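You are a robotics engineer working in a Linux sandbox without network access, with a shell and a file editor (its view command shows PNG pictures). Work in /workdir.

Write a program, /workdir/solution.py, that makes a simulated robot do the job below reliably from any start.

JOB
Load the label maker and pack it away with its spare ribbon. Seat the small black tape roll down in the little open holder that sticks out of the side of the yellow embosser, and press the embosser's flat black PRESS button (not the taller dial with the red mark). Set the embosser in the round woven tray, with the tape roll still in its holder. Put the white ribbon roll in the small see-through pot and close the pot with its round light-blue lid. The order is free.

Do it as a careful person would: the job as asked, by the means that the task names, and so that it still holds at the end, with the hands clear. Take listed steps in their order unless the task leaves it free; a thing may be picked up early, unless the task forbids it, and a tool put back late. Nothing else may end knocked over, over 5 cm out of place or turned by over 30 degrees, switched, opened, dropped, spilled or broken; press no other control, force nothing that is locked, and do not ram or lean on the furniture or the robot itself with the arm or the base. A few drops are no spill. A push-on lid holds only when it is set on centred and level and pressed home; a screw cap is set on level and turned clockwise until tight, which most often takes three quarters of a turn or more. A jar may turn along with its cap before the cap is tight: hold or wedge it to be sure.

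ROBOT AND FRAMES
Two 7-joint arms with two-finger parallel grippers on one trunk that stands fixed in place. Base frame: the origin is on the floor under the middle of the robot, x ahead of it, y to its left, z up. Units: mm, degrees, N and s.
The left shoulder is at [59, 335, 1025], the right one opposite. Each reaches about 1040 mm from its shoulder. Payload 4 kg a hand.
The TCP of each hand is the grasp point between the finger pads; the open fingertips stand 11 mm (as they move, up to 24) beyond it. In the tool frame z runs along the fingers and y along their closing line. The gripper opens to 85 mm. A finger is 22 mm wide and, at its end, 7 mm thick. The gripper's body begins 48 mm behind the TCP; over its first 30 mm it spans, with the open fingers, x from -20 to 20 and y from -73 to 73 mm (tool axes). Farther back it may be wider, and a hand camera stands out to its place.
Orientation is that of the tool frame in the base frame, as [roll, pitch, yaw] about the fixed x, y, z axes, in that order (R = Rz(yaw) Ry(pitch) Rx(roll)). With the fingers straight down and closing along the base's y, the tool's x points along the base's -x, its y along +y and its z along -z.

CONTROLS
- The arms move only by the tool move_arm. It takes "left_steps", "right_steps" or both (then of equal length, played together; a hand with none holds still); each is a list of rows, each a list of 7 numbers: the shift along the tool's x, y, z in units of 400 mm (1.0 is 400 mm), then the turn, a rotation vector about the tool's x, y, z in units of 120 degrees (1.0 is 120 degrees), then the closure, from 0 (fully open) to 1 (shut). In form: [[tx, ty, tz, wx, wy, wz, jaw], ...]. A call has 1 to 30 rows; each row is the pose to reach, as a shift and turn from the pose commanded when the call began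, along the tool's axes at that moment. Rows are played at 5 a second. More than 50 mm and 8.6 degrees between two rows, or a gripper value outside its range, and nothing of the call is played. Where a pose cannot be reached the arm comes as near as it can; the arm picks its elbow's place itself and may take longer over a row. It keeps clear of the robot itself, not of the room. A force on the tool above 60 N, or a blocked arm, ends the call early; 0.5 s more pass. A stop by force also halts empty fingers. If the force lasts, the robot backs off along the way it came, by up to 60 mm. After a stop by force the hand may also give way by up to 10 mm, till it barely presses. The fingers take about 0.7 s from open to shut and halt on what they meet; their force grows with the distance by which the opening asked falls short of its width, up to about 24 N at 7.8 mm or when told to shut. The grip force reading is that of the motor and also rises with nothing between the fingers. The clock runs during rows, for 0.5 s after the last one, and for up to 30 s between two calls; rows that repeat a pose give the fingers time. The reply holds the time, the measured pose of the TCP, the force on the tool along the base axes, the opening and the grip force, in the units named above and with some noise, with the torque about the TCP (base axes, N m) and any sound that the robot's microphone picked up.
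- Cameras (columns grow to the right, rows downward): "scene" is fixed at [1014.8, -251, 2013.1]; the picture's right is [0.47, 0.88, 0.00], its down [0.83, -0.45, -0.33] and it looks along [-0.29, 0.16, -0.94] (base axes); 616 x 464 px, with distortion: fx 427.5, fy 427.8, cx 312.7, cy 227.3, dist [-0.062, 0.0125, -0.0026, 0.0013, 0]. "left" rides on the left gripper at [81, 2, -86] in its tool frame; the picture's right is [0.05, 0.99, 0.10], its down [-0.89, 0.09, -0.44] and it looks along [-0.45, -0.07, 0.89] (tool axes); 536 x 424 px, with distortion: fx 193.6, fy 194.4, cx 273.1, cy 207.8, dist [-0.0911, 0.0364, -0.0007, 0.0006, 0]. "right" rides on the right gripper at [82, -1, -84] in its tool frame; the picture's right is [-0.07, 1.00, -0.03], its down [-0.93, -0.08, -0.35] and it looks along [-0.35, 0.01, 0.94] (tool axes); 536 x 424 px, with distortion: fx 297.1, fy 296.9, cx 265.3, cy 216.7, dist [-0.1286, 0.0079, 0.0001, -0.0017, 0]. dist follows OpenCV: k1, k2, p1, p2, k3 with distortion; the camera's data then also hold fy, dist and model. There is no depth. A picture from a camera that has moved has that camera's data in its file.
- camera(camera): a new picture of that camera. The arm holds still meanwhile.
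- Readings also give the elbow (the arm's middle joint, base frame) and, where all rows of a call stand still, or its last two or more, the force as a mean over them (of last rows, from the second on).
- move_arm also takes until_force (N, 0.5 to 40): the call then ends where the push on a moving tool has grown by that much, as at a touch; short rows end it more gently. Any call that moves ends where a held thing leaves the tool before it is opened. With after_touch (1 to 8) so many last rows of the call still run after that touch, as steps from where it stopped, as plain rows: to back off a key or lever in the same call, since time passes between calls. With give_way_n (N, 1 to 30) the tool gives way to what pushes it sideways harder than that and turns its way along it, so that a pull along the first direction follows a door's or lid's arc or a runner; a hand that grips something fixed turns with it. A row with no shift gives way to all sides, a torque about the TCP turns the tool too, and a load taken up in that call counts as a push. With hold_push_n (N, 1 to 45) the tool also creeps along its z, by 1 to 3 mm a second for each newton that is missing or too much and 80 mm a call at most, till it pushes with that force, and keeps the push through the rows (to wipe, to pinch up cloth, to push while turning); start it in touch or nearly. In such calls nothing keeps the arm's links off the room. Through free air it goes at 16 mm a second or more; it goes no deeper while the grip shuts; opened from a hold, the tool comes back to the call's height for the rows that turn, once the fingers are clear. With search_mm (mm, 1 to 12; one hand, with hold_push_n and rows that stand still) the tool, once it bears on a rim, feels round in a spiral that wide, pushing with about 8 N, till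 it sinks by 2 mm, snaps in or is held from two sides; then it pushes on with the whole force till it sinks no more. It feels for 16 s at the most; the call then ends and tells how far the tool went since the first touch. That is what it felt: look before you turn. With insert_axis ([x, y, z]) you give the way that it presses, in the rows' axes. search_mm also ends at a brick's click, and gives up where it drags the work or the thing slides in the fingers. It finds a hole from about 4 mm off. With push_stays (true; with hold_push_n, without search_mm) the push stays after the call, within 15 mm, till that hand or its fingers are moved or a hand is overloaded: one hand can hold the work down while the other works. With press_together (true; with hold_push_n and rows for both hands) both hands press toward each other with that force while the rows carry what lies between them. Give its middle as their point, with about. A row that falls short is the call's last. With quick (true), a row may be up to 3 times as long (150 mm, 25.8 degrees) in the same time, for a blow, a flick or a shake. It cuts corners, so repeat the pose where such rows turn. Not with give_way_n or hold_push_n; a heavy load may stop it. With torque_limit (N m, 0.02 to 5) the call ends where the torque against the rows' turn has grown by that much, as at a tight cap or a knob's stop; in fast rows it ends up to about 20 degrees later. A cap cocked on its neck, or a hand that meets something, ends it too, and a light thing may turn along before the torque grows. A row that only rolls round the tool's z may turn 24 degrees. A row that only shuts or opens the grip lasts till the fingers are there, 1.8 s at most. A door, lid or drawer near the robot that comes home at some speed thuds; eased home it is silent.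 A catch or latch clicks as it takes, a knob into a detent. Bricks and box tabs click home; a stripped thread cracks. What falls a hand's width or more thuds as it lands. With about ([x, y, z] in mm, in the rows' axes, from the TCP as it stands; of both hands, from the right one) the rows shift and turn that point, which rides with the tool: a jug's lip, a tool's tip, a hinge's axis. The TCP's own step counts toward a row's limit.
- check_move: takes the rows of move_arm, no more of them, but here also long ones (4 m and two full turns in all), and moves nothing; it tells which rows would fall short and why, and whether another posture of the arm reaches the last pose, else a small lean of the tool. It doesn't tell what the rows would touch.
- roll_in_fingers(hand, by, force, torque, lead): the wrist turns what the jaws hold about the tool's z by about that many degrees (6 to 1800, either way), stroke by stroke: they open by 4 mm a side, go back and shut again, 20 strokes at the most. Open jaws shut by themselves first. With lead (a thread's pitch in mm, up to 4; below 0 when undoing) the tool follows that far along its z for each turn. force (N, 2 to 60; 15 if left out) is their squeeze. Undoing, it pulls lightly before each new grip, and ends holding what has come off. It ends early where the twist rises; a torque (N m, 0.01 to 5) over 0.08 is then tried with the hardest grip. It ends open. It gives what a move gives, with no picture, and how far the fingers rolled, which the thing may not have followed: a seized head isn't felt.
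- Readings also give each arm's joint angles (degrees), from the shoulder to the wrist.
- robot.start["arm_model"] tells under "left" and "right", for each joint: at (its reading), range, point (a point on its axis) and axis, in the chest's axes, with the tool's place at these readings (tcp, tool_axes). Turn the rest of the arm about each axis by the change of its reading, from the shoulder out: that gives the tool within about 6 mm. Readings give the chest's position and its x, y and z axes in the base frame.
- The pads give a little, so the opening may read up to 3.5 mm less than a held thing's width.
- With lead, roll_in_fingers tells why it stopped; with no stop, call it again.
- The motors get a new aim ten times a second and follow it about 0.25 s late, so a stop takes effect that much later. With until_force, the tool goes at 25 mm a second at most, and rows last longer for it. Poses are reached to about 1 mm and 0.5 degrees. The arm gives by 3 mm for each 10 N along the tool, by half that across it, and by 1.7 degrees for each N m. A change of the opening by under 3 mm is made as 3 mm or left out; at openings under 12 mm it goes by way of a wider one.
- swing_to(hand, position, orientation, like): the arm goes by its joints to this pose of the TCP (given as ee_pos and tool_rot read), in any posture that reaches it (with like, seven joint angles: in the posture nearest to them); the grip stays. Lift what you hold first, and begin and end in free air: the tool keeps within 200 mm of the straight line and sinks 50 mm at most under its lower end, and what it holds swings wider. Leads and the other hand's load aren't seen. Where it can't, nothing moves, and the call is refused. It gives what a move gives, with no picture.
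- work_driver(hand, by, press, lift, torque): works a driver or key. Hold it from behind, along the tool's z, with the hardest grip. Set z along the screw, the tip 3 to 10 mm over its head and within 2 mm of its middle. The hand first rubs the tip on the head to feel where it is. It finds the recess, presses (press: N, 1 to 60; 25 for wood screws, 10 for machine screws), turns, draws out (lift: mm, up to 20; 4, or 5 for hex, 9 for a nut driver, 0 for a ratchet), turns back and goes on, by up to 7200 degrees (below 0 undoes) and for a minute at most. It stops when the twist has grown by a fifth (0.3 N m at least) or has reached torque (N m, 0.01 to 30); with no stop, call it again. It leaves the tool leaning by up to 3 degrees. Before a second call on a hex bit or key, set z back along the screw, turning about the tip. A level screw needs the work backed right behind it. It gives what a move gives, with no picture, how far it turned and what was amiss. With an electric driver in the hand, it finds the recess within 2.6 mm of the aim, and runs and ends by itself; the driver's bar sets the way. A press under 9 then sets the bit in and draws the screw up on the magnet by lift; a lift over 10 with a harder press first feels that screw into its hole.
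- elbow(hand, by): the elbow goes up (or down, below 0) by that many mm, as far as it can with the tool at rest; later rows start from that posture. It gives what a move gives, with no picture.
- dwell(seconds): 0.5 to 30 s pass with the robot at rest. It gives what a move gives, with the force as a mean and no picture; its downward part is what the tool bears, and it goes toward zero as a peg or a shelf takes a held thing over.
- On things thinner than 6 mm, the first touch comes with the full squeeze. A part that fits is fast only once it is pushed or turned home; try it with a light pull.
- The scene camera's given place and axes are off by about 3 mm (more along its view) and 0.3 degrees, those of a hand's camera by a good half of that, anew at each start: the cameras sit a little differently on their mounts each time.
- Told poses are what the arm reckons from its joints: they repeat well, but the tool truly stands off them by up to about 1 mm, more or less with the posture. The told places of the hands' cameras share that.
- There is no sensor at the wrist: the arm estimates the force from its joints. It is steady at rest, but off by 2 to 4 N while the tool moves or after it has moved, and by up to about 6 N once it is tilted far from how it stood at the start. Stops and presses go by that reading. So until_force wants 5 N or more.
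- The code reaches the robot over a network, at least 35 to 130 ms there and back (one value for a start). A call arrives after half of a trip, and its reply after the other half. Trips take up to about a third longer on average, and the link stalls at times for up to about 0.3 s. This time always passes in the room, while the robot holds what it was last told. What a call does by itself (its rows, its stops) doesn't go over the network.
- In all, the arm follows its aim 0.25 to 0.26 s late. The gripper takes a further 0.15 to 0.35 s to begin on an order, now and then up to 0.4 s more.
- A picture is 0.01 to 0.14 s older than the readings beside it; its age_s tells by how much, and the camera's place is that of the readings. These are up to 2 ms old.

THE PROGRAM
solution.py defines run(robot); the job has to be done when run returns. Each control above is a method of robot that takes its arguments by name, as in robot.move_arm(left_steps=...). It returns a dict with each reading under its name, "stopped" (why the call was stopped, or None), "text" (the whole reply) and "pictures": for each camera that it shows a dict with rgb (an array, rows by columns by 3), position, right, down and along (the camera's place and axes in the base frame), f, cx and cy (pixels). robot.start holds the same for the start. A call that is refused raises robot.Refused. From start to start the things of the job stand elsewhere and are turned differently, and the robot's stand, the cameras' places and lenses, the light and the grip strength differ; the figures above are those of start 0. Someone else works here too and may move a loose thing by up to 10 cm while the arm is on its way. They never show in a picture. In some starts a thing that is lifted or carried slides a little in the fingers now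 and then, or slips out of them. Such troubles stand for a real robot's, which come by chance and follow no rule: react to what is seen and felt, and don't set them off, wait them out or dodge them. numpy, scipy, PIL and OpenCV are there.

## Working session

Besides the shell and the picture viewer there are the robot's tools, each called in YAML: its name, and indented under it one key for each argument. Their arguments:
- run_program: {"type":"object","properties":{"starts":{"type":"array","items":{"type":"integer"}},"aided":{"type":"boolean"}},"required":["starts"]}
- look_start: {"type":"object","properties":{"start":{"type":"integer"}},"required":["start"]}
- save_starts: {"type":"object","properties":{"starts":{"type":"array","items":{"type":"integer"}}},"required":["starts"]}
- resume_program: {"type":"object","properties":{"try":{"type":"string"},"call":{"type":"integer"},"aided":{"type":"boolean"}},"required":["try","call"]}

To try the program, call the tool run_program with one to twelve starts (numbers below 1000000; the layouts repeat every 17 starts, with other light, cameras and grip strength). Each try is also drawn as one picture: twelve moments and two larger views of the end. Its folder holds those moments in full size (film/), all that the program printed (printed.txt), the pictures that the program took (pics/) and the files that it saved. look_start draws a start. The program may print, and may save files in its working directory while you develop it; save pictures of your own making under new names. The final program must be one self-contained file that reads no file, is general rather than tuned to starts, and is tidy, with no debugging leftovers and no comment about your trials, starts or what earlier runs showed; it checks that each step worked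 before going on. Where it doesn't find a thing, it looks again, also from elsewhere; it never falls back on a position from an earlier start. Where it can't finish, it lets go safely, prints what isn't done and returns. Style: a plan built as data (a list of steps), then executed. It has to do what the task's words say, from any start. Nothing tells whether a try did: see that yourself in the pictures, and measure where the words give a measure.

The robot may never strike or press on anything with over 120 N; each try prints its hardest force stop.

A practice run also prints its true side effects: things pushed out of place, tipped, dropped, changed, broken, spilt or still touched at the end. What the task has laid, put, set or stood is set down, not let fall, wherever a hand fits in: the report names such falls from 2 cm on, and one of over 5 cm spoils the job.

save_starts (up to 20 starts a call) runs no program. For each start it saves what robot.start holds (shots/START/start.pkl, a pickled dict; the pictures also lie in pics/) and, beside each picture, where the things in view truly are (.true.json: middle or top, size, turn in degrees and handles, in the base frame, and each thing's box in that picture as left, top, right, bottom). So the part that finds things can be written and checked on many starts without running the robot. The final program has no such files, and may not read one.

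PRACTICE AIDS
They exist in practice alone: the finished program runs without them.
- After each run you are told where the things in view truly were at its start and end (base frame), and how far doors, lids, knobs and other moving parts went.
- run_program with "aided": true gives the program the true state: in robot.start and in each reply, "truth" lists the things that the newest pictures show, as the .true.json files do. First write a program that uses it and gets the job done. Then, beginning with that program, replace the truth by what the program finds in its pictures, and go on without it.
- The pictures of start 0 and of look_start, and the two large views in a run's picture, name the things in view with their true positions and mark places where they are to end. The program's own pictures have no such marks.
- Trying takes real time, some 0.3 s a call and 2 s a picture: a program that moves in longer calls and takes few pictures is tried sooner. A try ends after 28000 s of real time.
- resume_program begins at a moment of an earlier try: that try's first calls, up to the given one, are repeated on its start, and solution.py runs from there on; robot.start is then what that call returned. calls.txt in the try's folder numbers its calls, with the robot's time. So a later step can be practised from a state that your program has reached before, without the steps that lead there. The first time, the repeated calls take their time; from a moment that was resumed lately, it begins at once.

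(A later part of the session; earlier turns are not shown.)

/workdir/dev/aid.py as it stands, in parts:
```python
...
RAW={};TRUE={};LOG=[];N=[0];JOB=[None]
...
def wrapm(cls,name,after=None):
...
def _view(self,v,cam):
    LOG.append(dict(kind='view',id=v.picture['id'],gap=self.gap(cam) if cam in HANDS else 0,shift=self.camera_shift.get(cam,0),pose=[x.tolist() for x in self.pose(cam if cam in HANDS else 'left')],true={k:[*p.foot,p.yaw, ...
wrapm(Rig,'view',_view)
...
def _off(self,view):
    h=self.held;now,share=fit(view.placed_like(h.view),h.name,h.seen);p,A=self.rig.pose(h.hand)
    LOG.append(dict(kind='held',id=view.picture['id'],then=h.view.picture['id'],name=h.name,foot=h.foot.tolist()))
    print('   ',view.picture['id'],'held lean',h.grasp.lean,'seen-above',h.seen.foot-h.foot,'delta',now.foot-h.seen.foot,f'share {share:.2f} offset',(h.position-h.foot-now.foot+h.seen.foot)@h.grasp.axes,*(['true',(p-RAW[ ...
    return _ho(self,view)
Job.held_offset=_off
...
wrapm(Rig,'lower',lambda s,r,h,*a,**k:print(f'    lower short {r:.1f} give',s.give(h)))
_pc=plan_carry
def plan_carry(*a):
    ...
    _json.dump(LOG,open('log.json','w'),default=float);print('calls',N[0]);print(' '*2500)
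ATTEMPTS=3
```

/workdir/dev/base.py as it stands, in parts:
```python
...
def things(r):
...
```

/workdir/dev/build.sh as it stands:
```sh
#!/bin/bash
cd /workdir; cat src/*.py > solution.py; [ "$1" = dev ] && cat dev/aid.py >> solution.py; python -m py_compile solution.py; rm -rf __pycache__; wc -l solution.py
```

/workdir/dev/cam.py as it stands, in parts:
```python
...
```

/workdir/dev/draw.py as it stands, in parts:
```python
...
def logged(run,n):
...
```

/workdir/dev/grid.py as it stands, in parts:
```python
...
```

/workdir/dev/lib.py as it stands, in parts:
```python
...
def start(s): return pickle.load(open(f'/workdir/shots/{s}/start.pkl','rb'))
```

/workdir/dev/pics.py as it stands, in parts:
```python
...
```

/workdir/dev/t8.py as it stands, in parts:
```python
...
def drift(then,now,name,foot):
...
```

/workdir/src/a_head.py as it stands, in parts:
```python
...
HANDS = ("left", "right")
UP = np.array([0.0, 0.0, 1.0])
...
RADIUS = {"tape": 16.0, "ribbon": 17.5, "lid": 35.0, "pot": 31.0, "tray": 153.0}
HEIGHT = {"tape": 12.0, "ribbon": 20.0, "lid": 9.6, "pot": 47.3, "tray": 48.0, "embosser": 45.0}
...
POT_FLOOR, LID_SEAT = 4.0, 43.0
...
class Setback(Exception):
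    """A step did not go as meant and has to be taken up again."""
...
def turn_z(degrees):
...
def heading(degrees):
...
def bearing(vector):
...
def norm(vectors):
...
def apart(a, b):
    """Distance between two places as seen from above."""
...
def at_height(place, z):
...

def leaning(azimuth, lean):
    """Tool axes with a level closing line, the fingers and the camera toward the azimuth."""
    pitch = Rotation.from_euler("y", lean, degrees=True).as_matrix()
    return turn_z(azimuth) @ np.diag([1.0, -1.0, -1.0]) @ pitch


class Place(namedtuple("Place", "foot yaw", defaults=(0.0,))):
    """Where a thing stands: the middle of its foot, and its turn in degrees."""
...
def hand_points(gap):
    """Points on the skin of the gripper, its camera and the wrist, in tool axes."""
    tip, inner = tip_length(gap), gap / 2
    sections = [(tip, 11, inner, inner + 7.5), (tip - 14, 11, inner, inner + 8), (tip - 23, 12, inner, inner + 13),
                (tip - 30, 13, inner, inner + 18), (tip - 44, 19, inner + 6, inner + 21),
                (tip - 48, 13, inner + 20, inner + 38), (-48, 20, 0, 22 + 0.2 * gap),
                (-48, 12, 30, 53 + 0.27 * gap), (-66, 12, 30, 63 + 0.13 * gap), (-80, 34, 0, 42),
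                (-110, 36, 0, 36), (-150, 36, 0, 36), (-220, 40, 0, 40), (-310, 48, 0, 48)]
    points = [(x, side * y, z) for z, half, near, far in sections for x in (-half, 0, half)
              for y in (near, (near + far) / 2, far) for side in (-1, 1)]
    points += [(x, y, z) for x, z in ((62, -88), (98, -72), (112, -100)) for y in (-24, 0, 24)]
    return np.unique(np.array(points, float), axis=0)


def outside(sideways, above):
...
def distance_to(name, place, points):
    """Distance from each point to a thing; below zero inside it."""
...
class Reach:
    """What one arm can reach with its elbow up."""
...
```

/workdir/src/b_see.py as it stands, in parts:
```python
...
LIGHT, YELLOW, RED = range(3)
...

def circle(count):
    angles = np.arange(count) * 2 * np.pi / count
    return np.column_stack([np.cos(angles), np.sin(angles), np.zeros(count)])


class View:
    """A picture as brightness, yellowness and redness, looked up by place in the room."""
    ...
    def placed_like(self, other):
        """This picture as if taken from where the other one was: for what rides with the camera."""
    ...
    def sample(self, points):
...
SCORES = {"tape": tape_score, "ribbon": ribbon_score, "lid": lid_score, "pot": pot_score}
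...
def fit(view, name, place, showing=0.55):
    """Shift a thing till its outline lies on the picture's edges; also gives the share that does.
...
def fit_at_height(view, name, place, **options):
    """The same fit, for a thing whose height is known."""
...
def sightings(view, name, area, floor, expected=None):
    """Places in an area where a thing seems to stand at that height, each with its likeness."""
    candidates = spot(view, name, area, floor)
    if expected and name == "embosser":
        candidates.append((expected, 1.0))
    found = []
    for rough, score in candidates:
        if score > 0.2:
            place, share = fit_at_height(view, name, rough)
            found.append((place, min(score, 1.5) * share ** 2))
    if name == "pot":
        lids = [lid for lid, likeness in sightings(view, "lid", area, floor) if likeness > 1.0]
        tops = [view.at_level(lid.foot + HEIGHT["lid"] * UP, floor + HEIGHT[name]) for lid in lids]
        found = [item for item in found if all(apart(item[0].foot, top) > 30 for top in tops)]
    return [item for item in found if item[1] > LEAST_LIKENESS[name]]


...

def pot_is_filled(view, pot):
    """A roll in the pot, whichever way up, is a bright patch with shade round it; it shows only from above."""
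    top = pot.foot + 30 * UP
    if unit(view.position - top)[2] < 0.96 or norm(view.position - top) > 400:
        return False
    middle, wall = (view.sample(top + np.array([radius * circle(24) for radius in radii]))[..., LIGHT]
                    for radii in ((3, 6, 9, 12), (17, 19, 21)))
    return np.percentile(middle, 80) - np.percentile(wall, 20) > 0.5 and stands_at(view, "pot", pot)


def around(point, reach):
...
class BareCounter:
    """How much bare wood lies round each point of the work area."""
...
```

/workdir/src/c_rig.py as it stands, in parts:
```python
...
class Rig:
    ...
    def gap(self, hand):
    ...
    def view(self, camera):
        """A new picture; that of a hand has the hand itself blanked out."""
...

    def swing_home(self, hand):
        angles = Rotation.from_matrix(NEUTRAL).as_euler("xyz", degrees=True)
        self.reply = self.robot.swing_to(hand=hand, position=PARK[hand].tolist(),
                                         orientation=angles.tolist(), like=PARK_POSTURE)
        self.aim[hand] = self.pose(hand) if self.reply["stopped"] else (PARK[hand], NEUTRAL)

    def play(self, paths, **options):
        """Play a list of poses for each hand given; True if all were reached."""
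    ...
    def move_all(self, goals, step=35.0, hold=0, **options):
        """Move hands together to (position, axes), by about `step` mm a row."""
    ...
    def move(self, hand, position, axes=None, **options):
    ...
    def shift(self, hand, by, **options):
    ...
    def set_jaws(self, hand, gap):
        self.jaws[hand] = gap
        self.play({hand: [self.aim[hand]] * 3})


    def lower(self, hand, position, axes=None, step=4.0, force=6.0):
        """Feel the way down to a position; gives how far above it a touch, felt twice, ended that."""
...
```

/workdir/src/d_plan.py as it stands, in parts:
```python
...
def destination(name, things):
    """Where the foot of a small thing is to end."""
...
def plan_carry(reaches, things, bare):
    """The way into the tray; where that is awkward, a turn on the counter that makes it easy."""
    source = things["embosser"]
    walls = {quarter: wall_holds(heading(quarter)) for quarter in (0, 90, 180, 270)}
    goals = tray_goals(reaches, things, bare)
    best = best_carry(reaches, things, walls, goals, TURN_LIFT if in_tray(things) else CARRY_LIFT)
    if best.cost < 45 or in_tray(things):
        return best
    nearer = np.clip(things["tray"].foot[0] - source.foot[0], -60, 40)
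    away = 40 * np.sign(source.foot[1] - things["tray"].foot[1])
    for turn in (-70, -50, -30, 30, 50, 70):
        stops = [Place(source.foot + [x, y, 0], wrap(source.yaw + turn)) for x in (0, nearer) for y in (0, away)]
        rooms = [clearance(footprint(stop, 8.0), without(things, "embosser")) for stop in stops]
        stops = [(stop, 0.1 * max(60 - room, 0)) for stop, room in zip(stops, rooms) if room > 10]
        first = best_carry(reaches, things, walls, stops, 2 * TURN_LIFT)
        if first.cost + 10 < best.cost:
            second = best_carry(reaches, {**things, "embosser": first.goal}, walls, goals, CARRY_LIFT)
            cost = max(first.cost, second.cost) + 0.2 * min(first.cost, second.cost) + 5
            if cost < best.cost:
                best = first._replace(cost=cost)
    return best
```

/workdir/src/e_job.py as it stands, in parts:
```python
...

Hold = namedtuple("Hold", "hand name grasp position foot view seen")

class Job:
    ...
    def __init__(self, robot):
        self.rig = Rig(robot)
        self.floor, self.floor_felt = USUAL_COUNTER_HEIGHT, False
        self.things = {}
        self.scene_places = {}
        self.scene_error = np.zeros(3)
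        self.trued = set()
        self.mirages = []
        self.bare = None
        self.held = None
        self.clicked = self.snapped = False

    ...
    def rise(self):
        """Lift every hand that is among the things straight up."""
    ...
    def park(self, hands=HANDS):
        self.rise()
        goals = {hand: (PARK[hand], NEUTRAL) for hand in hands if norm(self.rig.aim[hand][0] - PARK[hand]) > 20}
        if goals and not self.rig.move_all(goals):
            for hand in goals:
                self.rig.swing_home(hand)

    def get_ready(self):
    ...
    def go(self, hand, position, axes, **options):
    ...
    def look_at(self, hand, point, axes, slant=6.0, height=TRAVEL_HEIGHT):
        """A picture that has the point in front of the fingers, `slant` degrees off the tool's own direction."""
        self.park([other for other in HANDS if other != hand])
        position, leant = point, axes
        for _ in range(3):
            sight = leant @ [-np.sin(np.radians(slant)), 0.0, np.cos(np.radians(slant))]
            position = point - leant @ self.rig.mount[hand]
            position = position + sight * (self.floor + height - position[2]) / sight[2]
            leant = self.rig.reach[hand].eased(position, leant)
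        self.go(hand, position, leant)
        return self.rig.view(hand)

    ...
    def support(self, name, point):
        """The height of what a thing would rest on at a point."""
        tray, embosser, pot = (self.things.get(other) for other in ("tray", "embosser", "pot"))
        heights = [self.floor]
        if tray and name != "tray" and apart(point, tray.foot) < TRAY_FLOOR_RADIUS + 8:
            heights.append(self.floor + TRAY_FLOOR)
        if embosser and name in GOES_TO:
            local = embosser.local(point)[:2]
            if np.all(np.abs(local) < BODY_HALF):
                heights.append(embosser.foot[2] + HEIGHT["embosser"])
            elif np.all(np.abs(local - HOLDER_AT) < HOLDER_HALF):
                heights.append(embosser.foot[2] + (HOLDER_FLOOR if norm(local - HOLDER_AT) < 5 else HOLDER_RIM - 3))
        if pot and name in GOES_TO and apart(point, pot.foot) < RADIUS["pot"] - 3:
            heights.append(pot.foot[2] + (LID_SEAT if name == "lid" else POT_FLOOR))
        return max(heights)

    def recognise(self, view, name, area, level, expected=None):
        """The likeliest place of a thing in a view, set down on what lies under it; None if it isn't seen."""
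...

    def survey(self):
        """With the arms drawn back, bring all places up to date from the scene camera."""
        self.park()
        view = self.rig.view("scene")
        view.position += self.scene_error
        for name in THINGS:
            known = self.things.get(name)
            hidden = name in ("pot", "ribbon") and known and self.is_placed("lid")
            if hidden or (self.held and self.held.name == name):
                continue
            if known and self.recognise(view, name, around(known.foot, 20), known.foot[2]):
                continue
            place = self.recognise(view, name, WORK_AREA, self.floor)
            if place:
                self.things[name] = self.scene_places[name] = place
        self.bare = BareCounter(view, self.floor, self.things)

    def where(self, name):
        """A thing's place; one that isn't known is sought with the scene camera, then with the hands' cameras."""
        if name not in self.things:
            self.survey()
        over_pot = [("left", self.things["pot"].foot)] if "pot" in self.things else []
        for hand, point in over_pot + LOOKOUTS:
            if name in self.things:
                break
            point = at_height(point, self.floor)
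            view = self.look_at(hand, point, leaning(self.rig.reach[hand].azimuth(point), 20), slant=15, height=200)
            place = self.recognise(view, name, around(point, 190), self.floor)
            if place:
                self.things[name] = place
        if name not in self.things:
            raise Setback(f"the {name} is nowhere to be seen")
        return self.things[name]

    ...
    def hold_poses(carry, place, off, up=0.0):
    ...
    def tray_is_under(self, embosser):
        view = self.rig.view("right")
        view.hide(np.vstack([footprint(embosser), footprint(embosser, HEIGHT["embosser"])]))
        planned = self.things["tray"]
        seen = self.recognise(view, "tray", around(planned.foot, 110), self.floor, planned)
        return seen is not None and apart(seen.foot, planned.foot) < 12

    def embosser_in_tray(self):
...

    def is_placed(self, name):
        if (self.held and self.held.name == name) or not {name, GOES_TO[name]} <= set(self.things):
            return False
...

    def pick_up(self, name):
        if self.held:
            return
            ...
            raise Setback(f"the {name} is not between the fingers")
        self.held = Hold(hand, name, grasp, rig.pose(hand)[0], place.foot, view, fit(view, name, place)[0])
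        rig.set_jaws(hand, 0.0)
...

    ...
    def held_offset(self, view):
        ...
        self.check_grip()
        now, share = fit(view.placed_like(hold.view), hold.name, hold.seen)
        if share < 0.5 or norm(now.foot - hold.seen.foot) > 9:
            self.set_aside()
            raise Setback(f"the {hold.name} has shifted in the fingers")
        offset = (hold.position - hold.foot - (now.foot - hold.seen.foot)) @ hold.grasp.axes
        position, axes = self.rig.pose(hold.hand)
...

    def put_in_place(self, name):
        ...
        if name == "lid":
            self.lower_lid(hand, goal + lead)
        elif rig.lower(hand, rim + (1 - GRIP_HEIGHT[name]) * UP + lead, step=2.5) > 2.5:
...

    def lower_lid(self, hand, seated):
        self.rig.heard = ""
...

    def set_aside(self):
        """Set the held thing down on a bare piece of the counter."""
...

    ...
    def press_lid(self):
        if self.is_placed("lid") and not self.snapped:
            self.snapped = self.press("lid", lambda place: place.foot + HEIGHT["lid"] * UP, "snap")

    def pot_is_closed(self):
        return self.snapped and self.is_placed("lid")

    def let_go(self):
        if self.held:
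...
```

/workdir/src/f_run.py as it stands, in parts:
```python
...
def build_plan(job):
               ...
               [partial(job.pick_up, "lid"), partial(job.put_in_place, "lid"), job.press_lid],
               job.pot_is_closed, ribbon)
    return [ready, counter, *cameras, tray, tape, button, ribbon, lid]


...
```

```bash
cd /workdir/dev; cat > t11.py <<'E'
from draw import *
np.set_printoptions(suppress=True,precision=1,linewidth=200)
st=start(12);R={h:Reach(st,h) for h in HANDS}
v,T=logged('013_start12',42);print({k:p.foot for k,p in T.items()})
bare=BareCounter(View(st['pictures']['scene']),903,T)
c=plan_carry(R,T,bare);print(c.cost,c.goal)
for off,up in ((60,95),(7,66),(7,0),(-12,0)):
  for h,(p,A) in Job.hold_poses(c,T['embosser'],off,up).items():
    hp=hand_points(0);P=p+hp@A.T
    for n in ('pot',):
        d=distance_to(n,T[n],P);print(off,up,h,p,np.round(A.T,2).tolist(),n,round(d.min()),hp[d.argmin()],'lowest cam',P[hp[:,0]>60][:,2].min())
P=np.array([start(s)['pictures']['scene']['position'] for s in range(80)]);print(P.min(0),P.max(0))
for h in HANDS:
    M=np.array([(np.array(start(s)['pictures'][h]['position'])-start(s)[h+'_ee_pos'])@Rotation.from_euler('xyz',start(s)[h+'_tool_rot'],degrees=True).as_matrix() for s in range(80)]);print(M.min(0),M.max(0))
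E
python t11.py; ls ../runs/013_start12/film; sed -n 42,49p ../runs/013_start12/calls.txt
```

```text
{'tape': array([ 640., -191.,  903.]), 'embosser': array([770.6, -66.7, 903. ]), 'tray': array([ 756., -421.,  903.]), 'ribbon': array([657.,  30., 903.]), 'pot': array([795., 117., 903.]), 'lid': array([652., 161., 903.])}
39.27168775106657 Place(foot=array([ 735.2, -414.3,  908.3]), yaw=-110)
60 95 left [ 858.9   15.7 1035.8] [[0.33, -0.47, 0.82], [-0.92, -0.34, 0.18], [0.19, -0.82, -0.55]] pot 101 [-34. -21. -80.] lowest cam 1130.3192555178523
60 95 right [ 671.6 -133.8 1046. ] [[0.57, -0.82, 0.09], [-0.76, -0.57, -0.31], [0.3, 0.11, -0.95]] pot 243 [-11.   -7.5  24. ] lowest cam 1115.4069648005948
7 66 left [ 815.5  -14.7 1006.8] [[0.33, -0.47, 0.82], [-0.92, -0.34, 0.18], [0.19, -0.82, -0.55]] pot 67 [-34. -42. -80.] lowest cam 1101.3192555178525
7 66 right [ 715.1 -103.4 1017. ] [[0.57, -0.82, 0.09], [-0.76, -0.57, -0.31], [0.3, 0.11, -0.95]] pot 192 [-11.   -7.5  24. ] lowest cam 1086.4069648005948
7 0 left [815.5 -14.7 940.8] [[0.33, -0.47, 0.82], [-0.92, -0.34, 0.18], [0.19, -0.82, -0.55]] pot 15 [-34. -21. -80.] lowest cam 1035.3192555178525
7 0 right [ 715.1 -103.4  951. ] [[0.57, -0.82, 0.09], [-0.76, -0.57, -0.31], [0.3, 0.11, -0.95]] pot 174 [-13. -38. -24.] lowest cam 1020.4069648005947
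-12 0 left [799.9 -25.6 940.8] [[0.33, -0.47, 0.82], [-0.92, -0.34, 0.18], [0.19, -0.82, -0.55]] pot 15 [ -36.  -36. -110.] lowest cam 1035.3192555178525
-12 0 right [730.6 -92.5 951. ] [[0.57, -0.82, 0.09], [-0.76, -0.57, -0.31], [0.3, 0.11, -0.95]] pot 159 [-13. -38. -24.] lowest cam 1020.4069648005947
[ 364.5 -463.  1955.2] [1106.4  336.4 2332.8]
[ 73.2  -5.  -86.9] [ 84.5   6.9 -79.5]
[ 73.3  -7.  -87.9] [ 84.9   4.7 -80.7]
00_0s.png
01_22s.png
02_41s.png
03_69s.png
04_96s.png
05_120s.png
06_146s.png
07_191s.png
08_236s.png
09_295s.png
10_360s.png
11_422s.png
42 91.9 s camera
43 95.6 s move_arm
44 96.8 s move_arm
45 99.1 s move_arm
46 101.5 s move_arm
47 107.5 s move_arm
48 107.5 s camera
49 113.3 s move_arm
```

View /workdir/runs/013_start12/film.png

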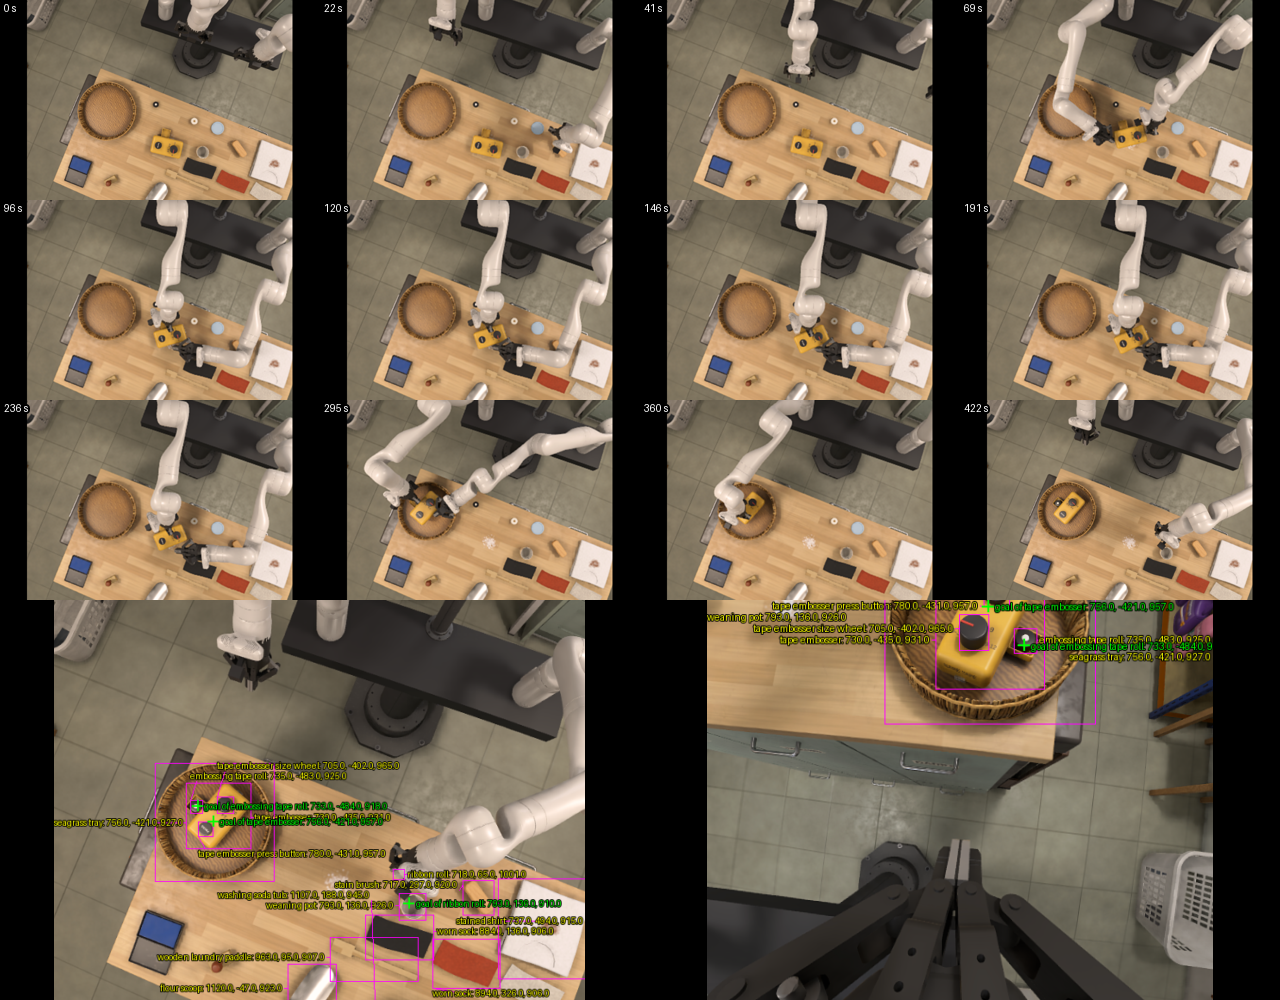

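```bash
cd /workdir; cat > dev/ed.py <<'E'
def edit(p,*pairs):
    p='/workdir/'+p;s=open(p).read()
    for a,b in zip(pairs[::2],pairs[1::2]):
        assert s.count(a)==1,(s.count(a),a)
        s=s.replace(a,b)
    open(p,'w').write(s)
def between(p,a,b,new):
    p='/workdir/'+p;s=open(p).read();i=s.index(a);j=s.index(b,i)
    open(p,'w').write(s[:i]+new+s[j:])
E
cd dev; python - <<'E'
from ed import *
circle='''def circle(count):
    angles = np.arange(count) * 2 * np.pi / count
    return np.column_stack([np.cos(angles), np.sin(angles), np.zeros(count)])


'''
edit('src/a_head.py',
'''(-66, 12, 30, 63 + 0.13 * gap), (-80, 34, 0, 42),
                (-110, 36, 0, 36), (-150, 36, 0, 36), (-220, 40, 0, 40), (-310, 48, 0, 48)]''','''(-66, 12, 30, 63 + 0.13 * gap)]''',
'''for y in (-24, 0, 24)]
''','''for y in (-24, 0, 24)]
    for z, radius in ((-80, 48), (-100, 54), (-125, 54), (-160, 50), (-220, 50), (-310, 58)):
        points += list(radius * circle(12) + z * UP)
''',
'def leaning(',circle+'def leaning(')
edit('src/b_see.py',circle,'',
'if expected and name == "embosser":','if expected and name not in SCORES:',
'''def pot_is_filled''','''def drift(before, after, name, foot):
    """How far the pattern on a thing's top has moved between two views, whatever lies behind the thing."""
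    grid, pad = 0.5, 24
    count = int(RADIUS[name] / grid) + pad
    steps = grid * np.arange(-count, count + 1)
    top = np.dstack([*np.meshgrid(steps, steps, indexing="ij"), np.full((len(steps),) * 2, HEIGHT[name])])
    first, second = (np.nan_to_num(np.dstack(np.gradient(
        ndimage.gaussian_filter(view.sample(foot + top)[..., LIGHT], 1.0, truncate=2)))) for view in (before, after))
    face = norm(top[..., :2]) < RADIUS[name] - 3
    strong = np.percentile(norm(first)[face], 85) + 1e-4
    first, second = ((slopes / (norm(slopes) + strong)[..., None]).astype(np.float32) for slopes in (first, second))
    inner = np.s_[pad:-pad, pad:-pad]
    match = np.nan_to_num(cv2.matchTemplate(second, first[inner], cv2.TM_CCORR_NORMED,
                                            mask=face[inner].astype(np.uint8)), posinf=0.0)
    return at_height(grid * (np.array(np.unravel_index(match.argmax(), match.shape)) - pad), 0.0)


def pot_is_filled''')
edit('src/c_rig.py','''    def swing_home(self, hand):''','''    def is_wound_up(self, hand):
        """With the upper arm upright, two of its joints can creep against each other toward their ends."""
        angles = self.reply[hand + "_joint angles"]
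        return max(abs(angles[0]), abs(angles[2])) > 115

    def swing_home(self, hand):''',
'''[self.aim[hand]] * 3})

''','''[self.aim[hand]] * 3})
''')
edit('src/e_job.py',
'self.clicked = self.snapped = False','self.clicked = self.hooked = self.snapped = False',
'''        if goals and not self.rig.move_all(goals):
            for hand in goals:
                self.rig.swing_home(hand)
''','''        reached = not goals or self.rig.move_all(goals)
        for hand in hands:
            if not reached or self.rig.is_wound_up(hand):
                self.rig.swing_home(hand)

    def make_way_for(self, hand):
        self.park([other for other in HANDS if other != hand or self.rig.is_wound_up(hand)])
''',
'        self.park([other for other in HANDS if other != hand])\n','        self.make_way_for(hand)\n',
'''        heights = [self.floor]
''','''        heights = [self.floor + (LID_SEAT if name == "lid" and self.hooked else 0.0)]
''',
'''            hidden = name in ("pot", "ribbon") and known and self.is_placed("lid")
            if hidden or (self.held and self.held.name == name):
''','''            if self.is_held(name) or self.is_placed(name) or (name == "pot" and self.hooked):
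''',
'''                self.things[name] = self.scene_places[name] = place
''','''                self.note(name, place)
                self.scene_places[name] = place
''',
'''    def survey(self):''','''    def note(self, name, place):
        """Remember a thing's place; what has been put into it goes along."""
        riders = [small for small, target in GOES_TO.items() if target == name and self.is_placed(small)]
        self.things[name] = place
        for small in riders:
            self.things[small] = Place(destination(small, self.things))

    def survey(self):''',
'''        self.things[name] = place
        return apart(place.foot, former.foot)''','''        self.note(name, place)
        return apart(place.foot, former.foot)''',
'''        planned = self.things["tray"]
        seen = self.recognise(view, "tray", around(planned.foot, 110), self.floor, planned)
        return seen is not None and apart(seen.foot, planned.foot) < 12
''','''        seen, share = fit_at_height(view, "tray", self.things["tray"], showing=0.35)
        return share > 0.62 and apart(seen.foot, self.things["tray"].foot) < 9
''',
'''place.foot, view, fit(view, name, place)[0])''','''place.foot, view)''',
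'position foot view seen")','position foot view")',
'''        now, share = fit(view.placed_like(hold.view), hold.name, hold.seen)
        if share < 0.5 or norm(now.foot - hold.seen.foot) > 9:
''','''        moved = drift(hold.view, view.placed_like(hold.view), hold.name, hold.foot)
        if abs(moved @ heading(bearing(hold.grasp.axes[:, 0]))) > 3 or norm(moved) > 9:
''',
'hold.foot - (now.foot - hold.seen.foot))','hold.foot - moved)',
'self.lower_lid(hand, goal + lead)','self.hook_lid(hand, rim, lead)',
'''        if self.is_placed("lid") and not self.snapped:''','''        if not self.snapped:''',
'''    def pot_is_closed(self):
        return self.snapped and self.is_placed("lid")

''','',
'''    def pick_up(self, name):
        if self.held:''','''    def pick_up(self, name):
        if self.held or self.is_placed(name):''',
'''        self.rise()
        self.go(hold.hand''','''        self.make_way_for(hold.hand)
        self.go(hold.hand''')
between('src/e_job.py','    def is_placed','    def pick_up','''    def is_held(self, name):
        return self.held is not None and self.held.name == name

    def is_placed(self, name):
        if name == "lid":
            return self.hooked
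        if name not in GOES_TO or self.is_held(name) or not {name, GOES_TO[name]} <= set(self.things):
            return False
        return apart(self.things[name].foot, destination(name, self.things)) < (5.0 if name == "tape" else 18.0)

''')
between('src/e_job.py','    def lower_lid','    def set_aside','''    def hook_lid(self, hand, rim, lead):
        """The lid fits too closely to go on straight: tilted, its low edge draws the light pot into line."""
        rig, axes = self.rig, self.rig.aim[hand][1]
        forward, side = heading(bearing(axes[:, 0])), axes[:, 1]
        if not 5 < rig.lower(hand, rim + 8 * side - 12 * UP + lead, step=2, force=5) < 19:
            raise Setback("the pot's rim was not felt under the lid")
        rim = at_height(rim, rig.pose(hand)[0][2] - lead[2])

        def pose(ahead, depth, tilt):
            turn = Rotation.from_rotvec(tilt * side, degrees=True).as_matrix()
            middle = rim + ahead * forward + (RADIUS["pot"] * np.sin(np.radians(tilt)) - depth) * UP
            return middle + turn @ lead, turn @ axes

        rig.heard = ""
        rig.shift(hand, 6 * UP)
        rig.play({hand: [pose(*stage) for first, last in zip(HOOKING, HOOKING[1:])
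                         for stage in np.linspace(first, last, 7)]})
        rig.lower(hand, rig.aim[hand][0] - 11 * UP, step=2, force=5)
        self.snapped = "snap" in rig.heard
        if not self.snapped and rig.pose(hand)[0][2] > rim[2] + lead[2] - 3.2:
            raise Setback("the lid didn't go over the pot's rim")
        rig.move(hand, *pose(0, 3.3, 0), step=2)
        self.hooked = True

''')
edit('src/e_job.py','''Hold = namedtuple''','''# The lid's way onto the pot: how far ahead of it, how deep its low edge is under the rim, and its tilt.
HOOKING = [(0, -6, 0), (-7, -4, 9), (-7, 2.9, 9), (4, 2.9, 9), (9, 3.3, 0)]

Hold = namedtuple''')
edit('src/f_run.py','job.pot_is_closed, ribbon','lambda: job.snapped, ribbon')
between('dev/aid.py','    h=self.held;now','    return _ho','''    h=self.held;d=drift(h.view,view.placed_like(h.view),h.name,h.foot);p,A=self.rig.pose(h.hand)
    LOG.append(dict(kind='held',id=view.picture['id'],then=h.view.picture['id'],name=h.name,foot=h.foot.tolist()))
    print('   ',view.picture['id'],'held lean',h.grasp.lean,'gap',self.rig.gap(h.hand),'drift',d@turn_z(bearing(h.grasp.axes[:,0])),'offset',(h.position-h.foot-d)@h.grasp.axes,*(['true',(p-RAW[h.name]['centre'])@A+HEIGHT[h.name]/2*UP@h.grasp.axes,'tilt',RAW[h.name]['tilt']] if h.name in RAW else []))
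''')
edit('dev/aid.py',"_pc=plan_carry","wrapm(Rig,'swing_home',lambda s,r,h:print(f'    swing home {h} t',s.reply['time_s']))\n_pc=plan_carry",
"pose=[x.tolist()","joints=self.reply[(cam if cam in HANDS else 'left')+'_joint angles'],pose=[x.tolist()",
"ATTEMPTS=3","ATTEMPTS=4")
E
cat t3.py; python t3.py; ./build.sh dev
```

```text
from lib import *
from grid import grid
ims=[]
for s in (list(map(int,sys.argv[1:])) or range(17)):
  st=start(s);T=truth(s);R={h:Reach(st,h) for h in HANDS};z0=T['tray'].foot[2]
  bare=BareCounter(View(st['pictures']['scene']),z0,T);ims.append(np.repeat(np.clip(bare.room*4+50*(bare.room>0),0,255).astype(np.uint8)[...,None],3,2))
  for it in range(3):
    t=time.time()
    sc,goal,holds,lift=plan_carry(R,T,bare);e=T['embosser']
    o=f"{s} {time.time()-t:.1f}s c{sc:.0f} yaw {e.yaw:.0f}>{goal.yaw:.0f} L{lift:.0f}"
    for h,(p,A,n) in holds.items():
        o+=f" | n{bearing(n):.0f} lean {np.degrees(np.arccos(-A[2,2])):.0f} out {np.degrees(np.arcsin(-A[:,2]@n)):.0f} {'B' if abs(A[:,0]@n)>.01 else 'A'} h {(p+24*A[:,2])[2]:.0f}"
        for pl in (e,goal):
            Z=turn_z(pl.yaw);P=pl.foot+Z@p
            o+=f" m {R[h].margin(P,Z@A):.0f}/{R[h].margin(P+lift*UP,Z@A):.0f} c {clearance(P+7*Z@n+hand_points(0)@(Z@A).T,{k:v for k,v in T.items() if k!='embosser'}):.0f}"
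    print(o);T['embosser']=goal
    if in_tray(T): break
  o='     '
  for n in GOES_TO:
    g=plan_grasp(R,n,T,bare);c,A=put_options(R[g.hand],n,T);k=list(LEANS).index(g.lean)
    o+=f"{n}: {g.hand} lean {g.lean} cost {g.cost-g.lean:.0f} (put {c[k]:.0f}) az {bearing(g.axes[:,0]):.0f}>{bearing(A[k][:,0]):.0f}; ";T[n]=Place(destination(n,T))
  print(o)
grid(ims,6,'g.png')
0 2.0s c27 yaw -105>-90 L66 | n180 lean 52 out 30 A h 23 m 50/59 c 100 m 16/2 c 2 | n0 lean 27 out 18 A h 28 m 66/43 c 70 m 94/71 c 27
     tape: right lean 3 cost 18 (put 17) az 2>76; ribbon: left lean 18 cost 3 (put 2) az -55>-5; lid: left lean 18 cost 3 (put 2) az -48>-5; 
1 1.9s c44 yaw -5>10 L66 | n90 lean 34 out 24 A h 23 m 74/61 c 88 m 27/8 c 1 | n-90 lean 27 out 18 B h 23 m 68/61 c 6 m 24/29 c 6
     tape: right lean 15 cost 22 (put 19) az 38>10; ribbon: left lean 3 cost 0 (put 0) az -32>1; lid: left lean 3 cost 2 (put 0) az -64>1; 
2 1.9s c12 yaw -97>-100 L66 | n180 lean 42 out 24 A h 24 m 33/48 c 6 m 34/15 c 10 | n0 lean 21 out 18 A h 26 m 65/40 c 33 m 93/74 c 27
     tape: right lean 3 cost 6 (put 5) az 20>80; ribbon: left lean 6 cost 1 (put 0) az -33>-19; lid: left lean 6 cost 2 (put 0) az 34>-19; 
3 1.9s c14 yaw -82>-100 L66 | n180 lean 38 out 24 A h 23 m 44/61 c 61 m 58/38 c 13 | n0 lean 42 out 24 A h 31 m 53/41 c 12 m 23/38 c 17
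     tape: right lean 33 cost 10 (put 7) az 31>80; ribbon: left lean 3 cost 1 (put 0) az 6>3; lid: left lean 3 cost 2 (put 0) az -41>3; 
4 1.9s c16 yaw -89>-90 L66 | n180 lean 38 out 24 A h 23 m 46/64 c 12 m 43/24 c 10 | n0 lean 27 out 18 A h 28 m 57/34 c 7 m 86/98 c 27
     tape: right lean 3 cost 10 (put 10) az 1>90; ribbon: left lean 9 cost 1 (put 0) az -38>-19; lid: left lean 9 cost 0 (put 0) az -16>-19; 
5 1.9s c13 yaw 100>100 L66 | n0 lean 38 out 24 A h 30 m 29/48 c 24 m 56/35 c 20 | n180 lean 38 out 24 A h 23 m 59/71 c 25 m 87/101 c 13
     tape: right lean 21 cost 12 (put 10) az 42>-80; ribbon: left lean 6 cost 1 (put 0) az -31>-8; lid: left lean 6 cost 0 (put 0) az 5>-8; 
6 2.0s c16 yaw 88>110 L66 | n0 lean 31 out 24 A h 29 m 75/77 c 100 m 47/24 c 13 | n180 lean 21 out 18 A h 24 m 54/29 c 7 m 41/16 c 34
     tape: right lean 3 cost 7 (put 5) az 0>-70; ribbon: left lean 3 cost 2 (put 0) az -58>-5; lid: left lean 3 cost 0 (put 0) az -19>-5; 
7 1.9s c30 yaw 100>100 L66 | n0 lean 34 out 24 A h 29 m 53/72 c 78 m 50/29 c 22 | n180 lean 27 out 18 A h 24 m 31/9 c 1 m 98/83 c 20
     tape: right lean 9 cost 8 (put 5) az 23>-80; ribbon: left lean 3 cost 1 (put 0) az -9>-13; lid: left lean 3 cost 1 (put 0) az -20>-13; 
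8 2.2s c32 yaw -28>-20 L66 | n90 lean 50 out 24 A h 24 m 49/59 c 81 m 33/18 c 3 | n-90 lean 13 out 12 A h 24 m 75/54 c 11 m 43/17 c 4
     tape: right lean 6 cost 20 (put 18) az -20>-20; ribbon: left lean 12 cost 6 (put 0) az -45>-10; lid: left lean 3 cost 0 (put 0) az -21>-10; 
9 1.9s c11 yaw -103>-100 L66 | n180 lean 46 out 24 A h 24 m 33/46 c 47 m 32/16 c 7 | n0 lean 21 out 18 A h 26 m 61/37 c 22 m 91/69 c 27
     tape: right lean 6 cost 7 (put 5) az 1>80; ribbon: left lean 18 cost 1 (put 0) az -14>-15; lid: left lean 18 cost 0 (put 0) az -10>-15; 
10 1.9s c27 yaw -88>-110 L66 | n180 lean 46 out 24 A h 24 m 22/34 c 31 m 25/9 c 7 | n0 lean 38 out 24 A h 30 m 57/47 c 92 m 34/50 c 16
     tape: right lean 6 cost 12 (put 12) az 39>56; ribbon: left lean 3 cost 0 (put 0) az -29>-11; lid: left lean 3 cost 0 (put 0) az 2>-11; 
11 2.0s c24 yaw -95>-100 L66 | n180 lean 50 out 24 A h 24 m 9/22 c 11 m 28/14 c 4 | n0 lean 27 out 18 A h 28 m 59/37 c 11 m 85/87 c 25
     tape: right lean 24 cost 17 (put 16) az 34>73; ribbon: left lean 15 cost 2 (put 0) az -51>-17; lid: left lean 15 cost 0 (put 0) az -15>-17; 
12 3.5s c49 yaw -174>-144 L28 | n-90 lean 35 out 18 B h 23 m 56/62 c 26 m 59/66 c 18 | n90 lean 64 out 30 A h 24 m 35/39 c -1 m 58/58 c -3
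12 2.1s c43 yaw -144>-120 L66 | n180 lean 57 out 18 A h 25 m 31/20 c 1 m 11/-1 c 1 | n0 lean 19 out 18 A h 25 m 78/61 c 73 m 76/51 c 34
     tape: right lean 3 cost 13 (put 10) az -7>53; ribbon: left lean 21 cost 2 (put 0) az -77>-16; lid: left lean 21 cost 0 (put 0) az -16>-16; 
13 2.0s c9 yaw 97>120 L66 | n0 lean 36 out 36 A h 26 m 91/76 c 34 m 51/31 c 11 | n180 lean 38 out 24 A h 23 m 32/49 c 33 m 73/53 c 13
     tape: right lean 3 cost 7 (put 5) az -16>-60; ribbon: left lean 6 cost 2 (put 2) az -39>1; lid: left lean 6 cost 2 (put 1) az -38>1; 
14 1.9s c15 yaw 94>100 L66 | n0 lean 34 out 24 A h 29 m 39/57 c 94 m 56/35 c 22 | n180 lean 19 out 18 A h 24 m 47/23 c 7 m 50/26 c 25
     tape: right lean 12 cost 9 (put 7) az 26>-80; ribbon: left lean 6 cost 1 (put 0) az -59>-7; lid: left lean 3 cost 0 (put 0) az -3>-7; 
15 1.9s c24 yaw -86>-100 L66 | n180 lean 42 out 24 A h 24 m 31/47 c 42 m 30/12 c 10 | n0 lean 38 out 24 A h 30 m 64/48 c 21 m 53/69 c 19
     tape: right lean 27 cost 16 (put 12) az 45>73; ribbon: left lean 6 cost 4 (put 0) az -36>-27; lid: left lean 3 cost 1 (put 0) az -25>-27; 
16 1.9s c16 yaw -85>-100 L66 | n180 lean 38 out 24 A h 23 m 60/61 c 78 m 38/18 c 13 | n0 lean 46 out 24 A h 31 m 41/42 c 80 m 29/39 c 15
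     tape: right lean 3 cost 7 (put 5) az 23>80; ribbon: left lean 3 cost 2 (put 0) az -28>-17; lid: left lean 3 cost 3 (put 0) az 63>-17; 
1491 solution.py
```

```bash
cd /workdir/dev; sed -i 's/if best.cost < 45 or/if best.cost < 35 or/' ../src/d_plan.py; python t3.py 1 12; ./build.sh dev
```

```text
1 3.2s c44 yaw -5>10 L66 | n90 lean 34 out 24 A h 23 m 74/61 c 88 m 27/8 c 1 | n-90 lean 27 out 18 B h 23 m 68/61 c 6 m 24/29 c 6
     tape: right lean 15 cost 22 (put 19) az 38>10; ribbon: left lean 3 cost 0 (put 0) az -32>1; lid: left lean 3 cost 2 (put 0) az -64>1; 
12 3.5s c49 yaw -174>-144 L28 | n-90 lean 35 out 18 B h 23 m 56/62 c 26 m 59/66 c 18 | n90 lean 64 out 30 A h 24 m 35/39 c -1 m 58/58 c -3
12 4.1s c43 yaw -144>-120 L66 | n180 lean 57 out 18 A h 25 m 31/20 c 1 m 11/-1 c 1 | n0 lean 19 out 18 A h 25 m 78/61 c 73 m 76/51 c 34
     tape: right lean 3 cost 13 (put 10) az -7>53; ribbon: left lean 21 cost 2 (put 0) az -77>-16; lid: left lean 21 cost 0 (put 0) az -16>-16; 
1491 solution.py
```

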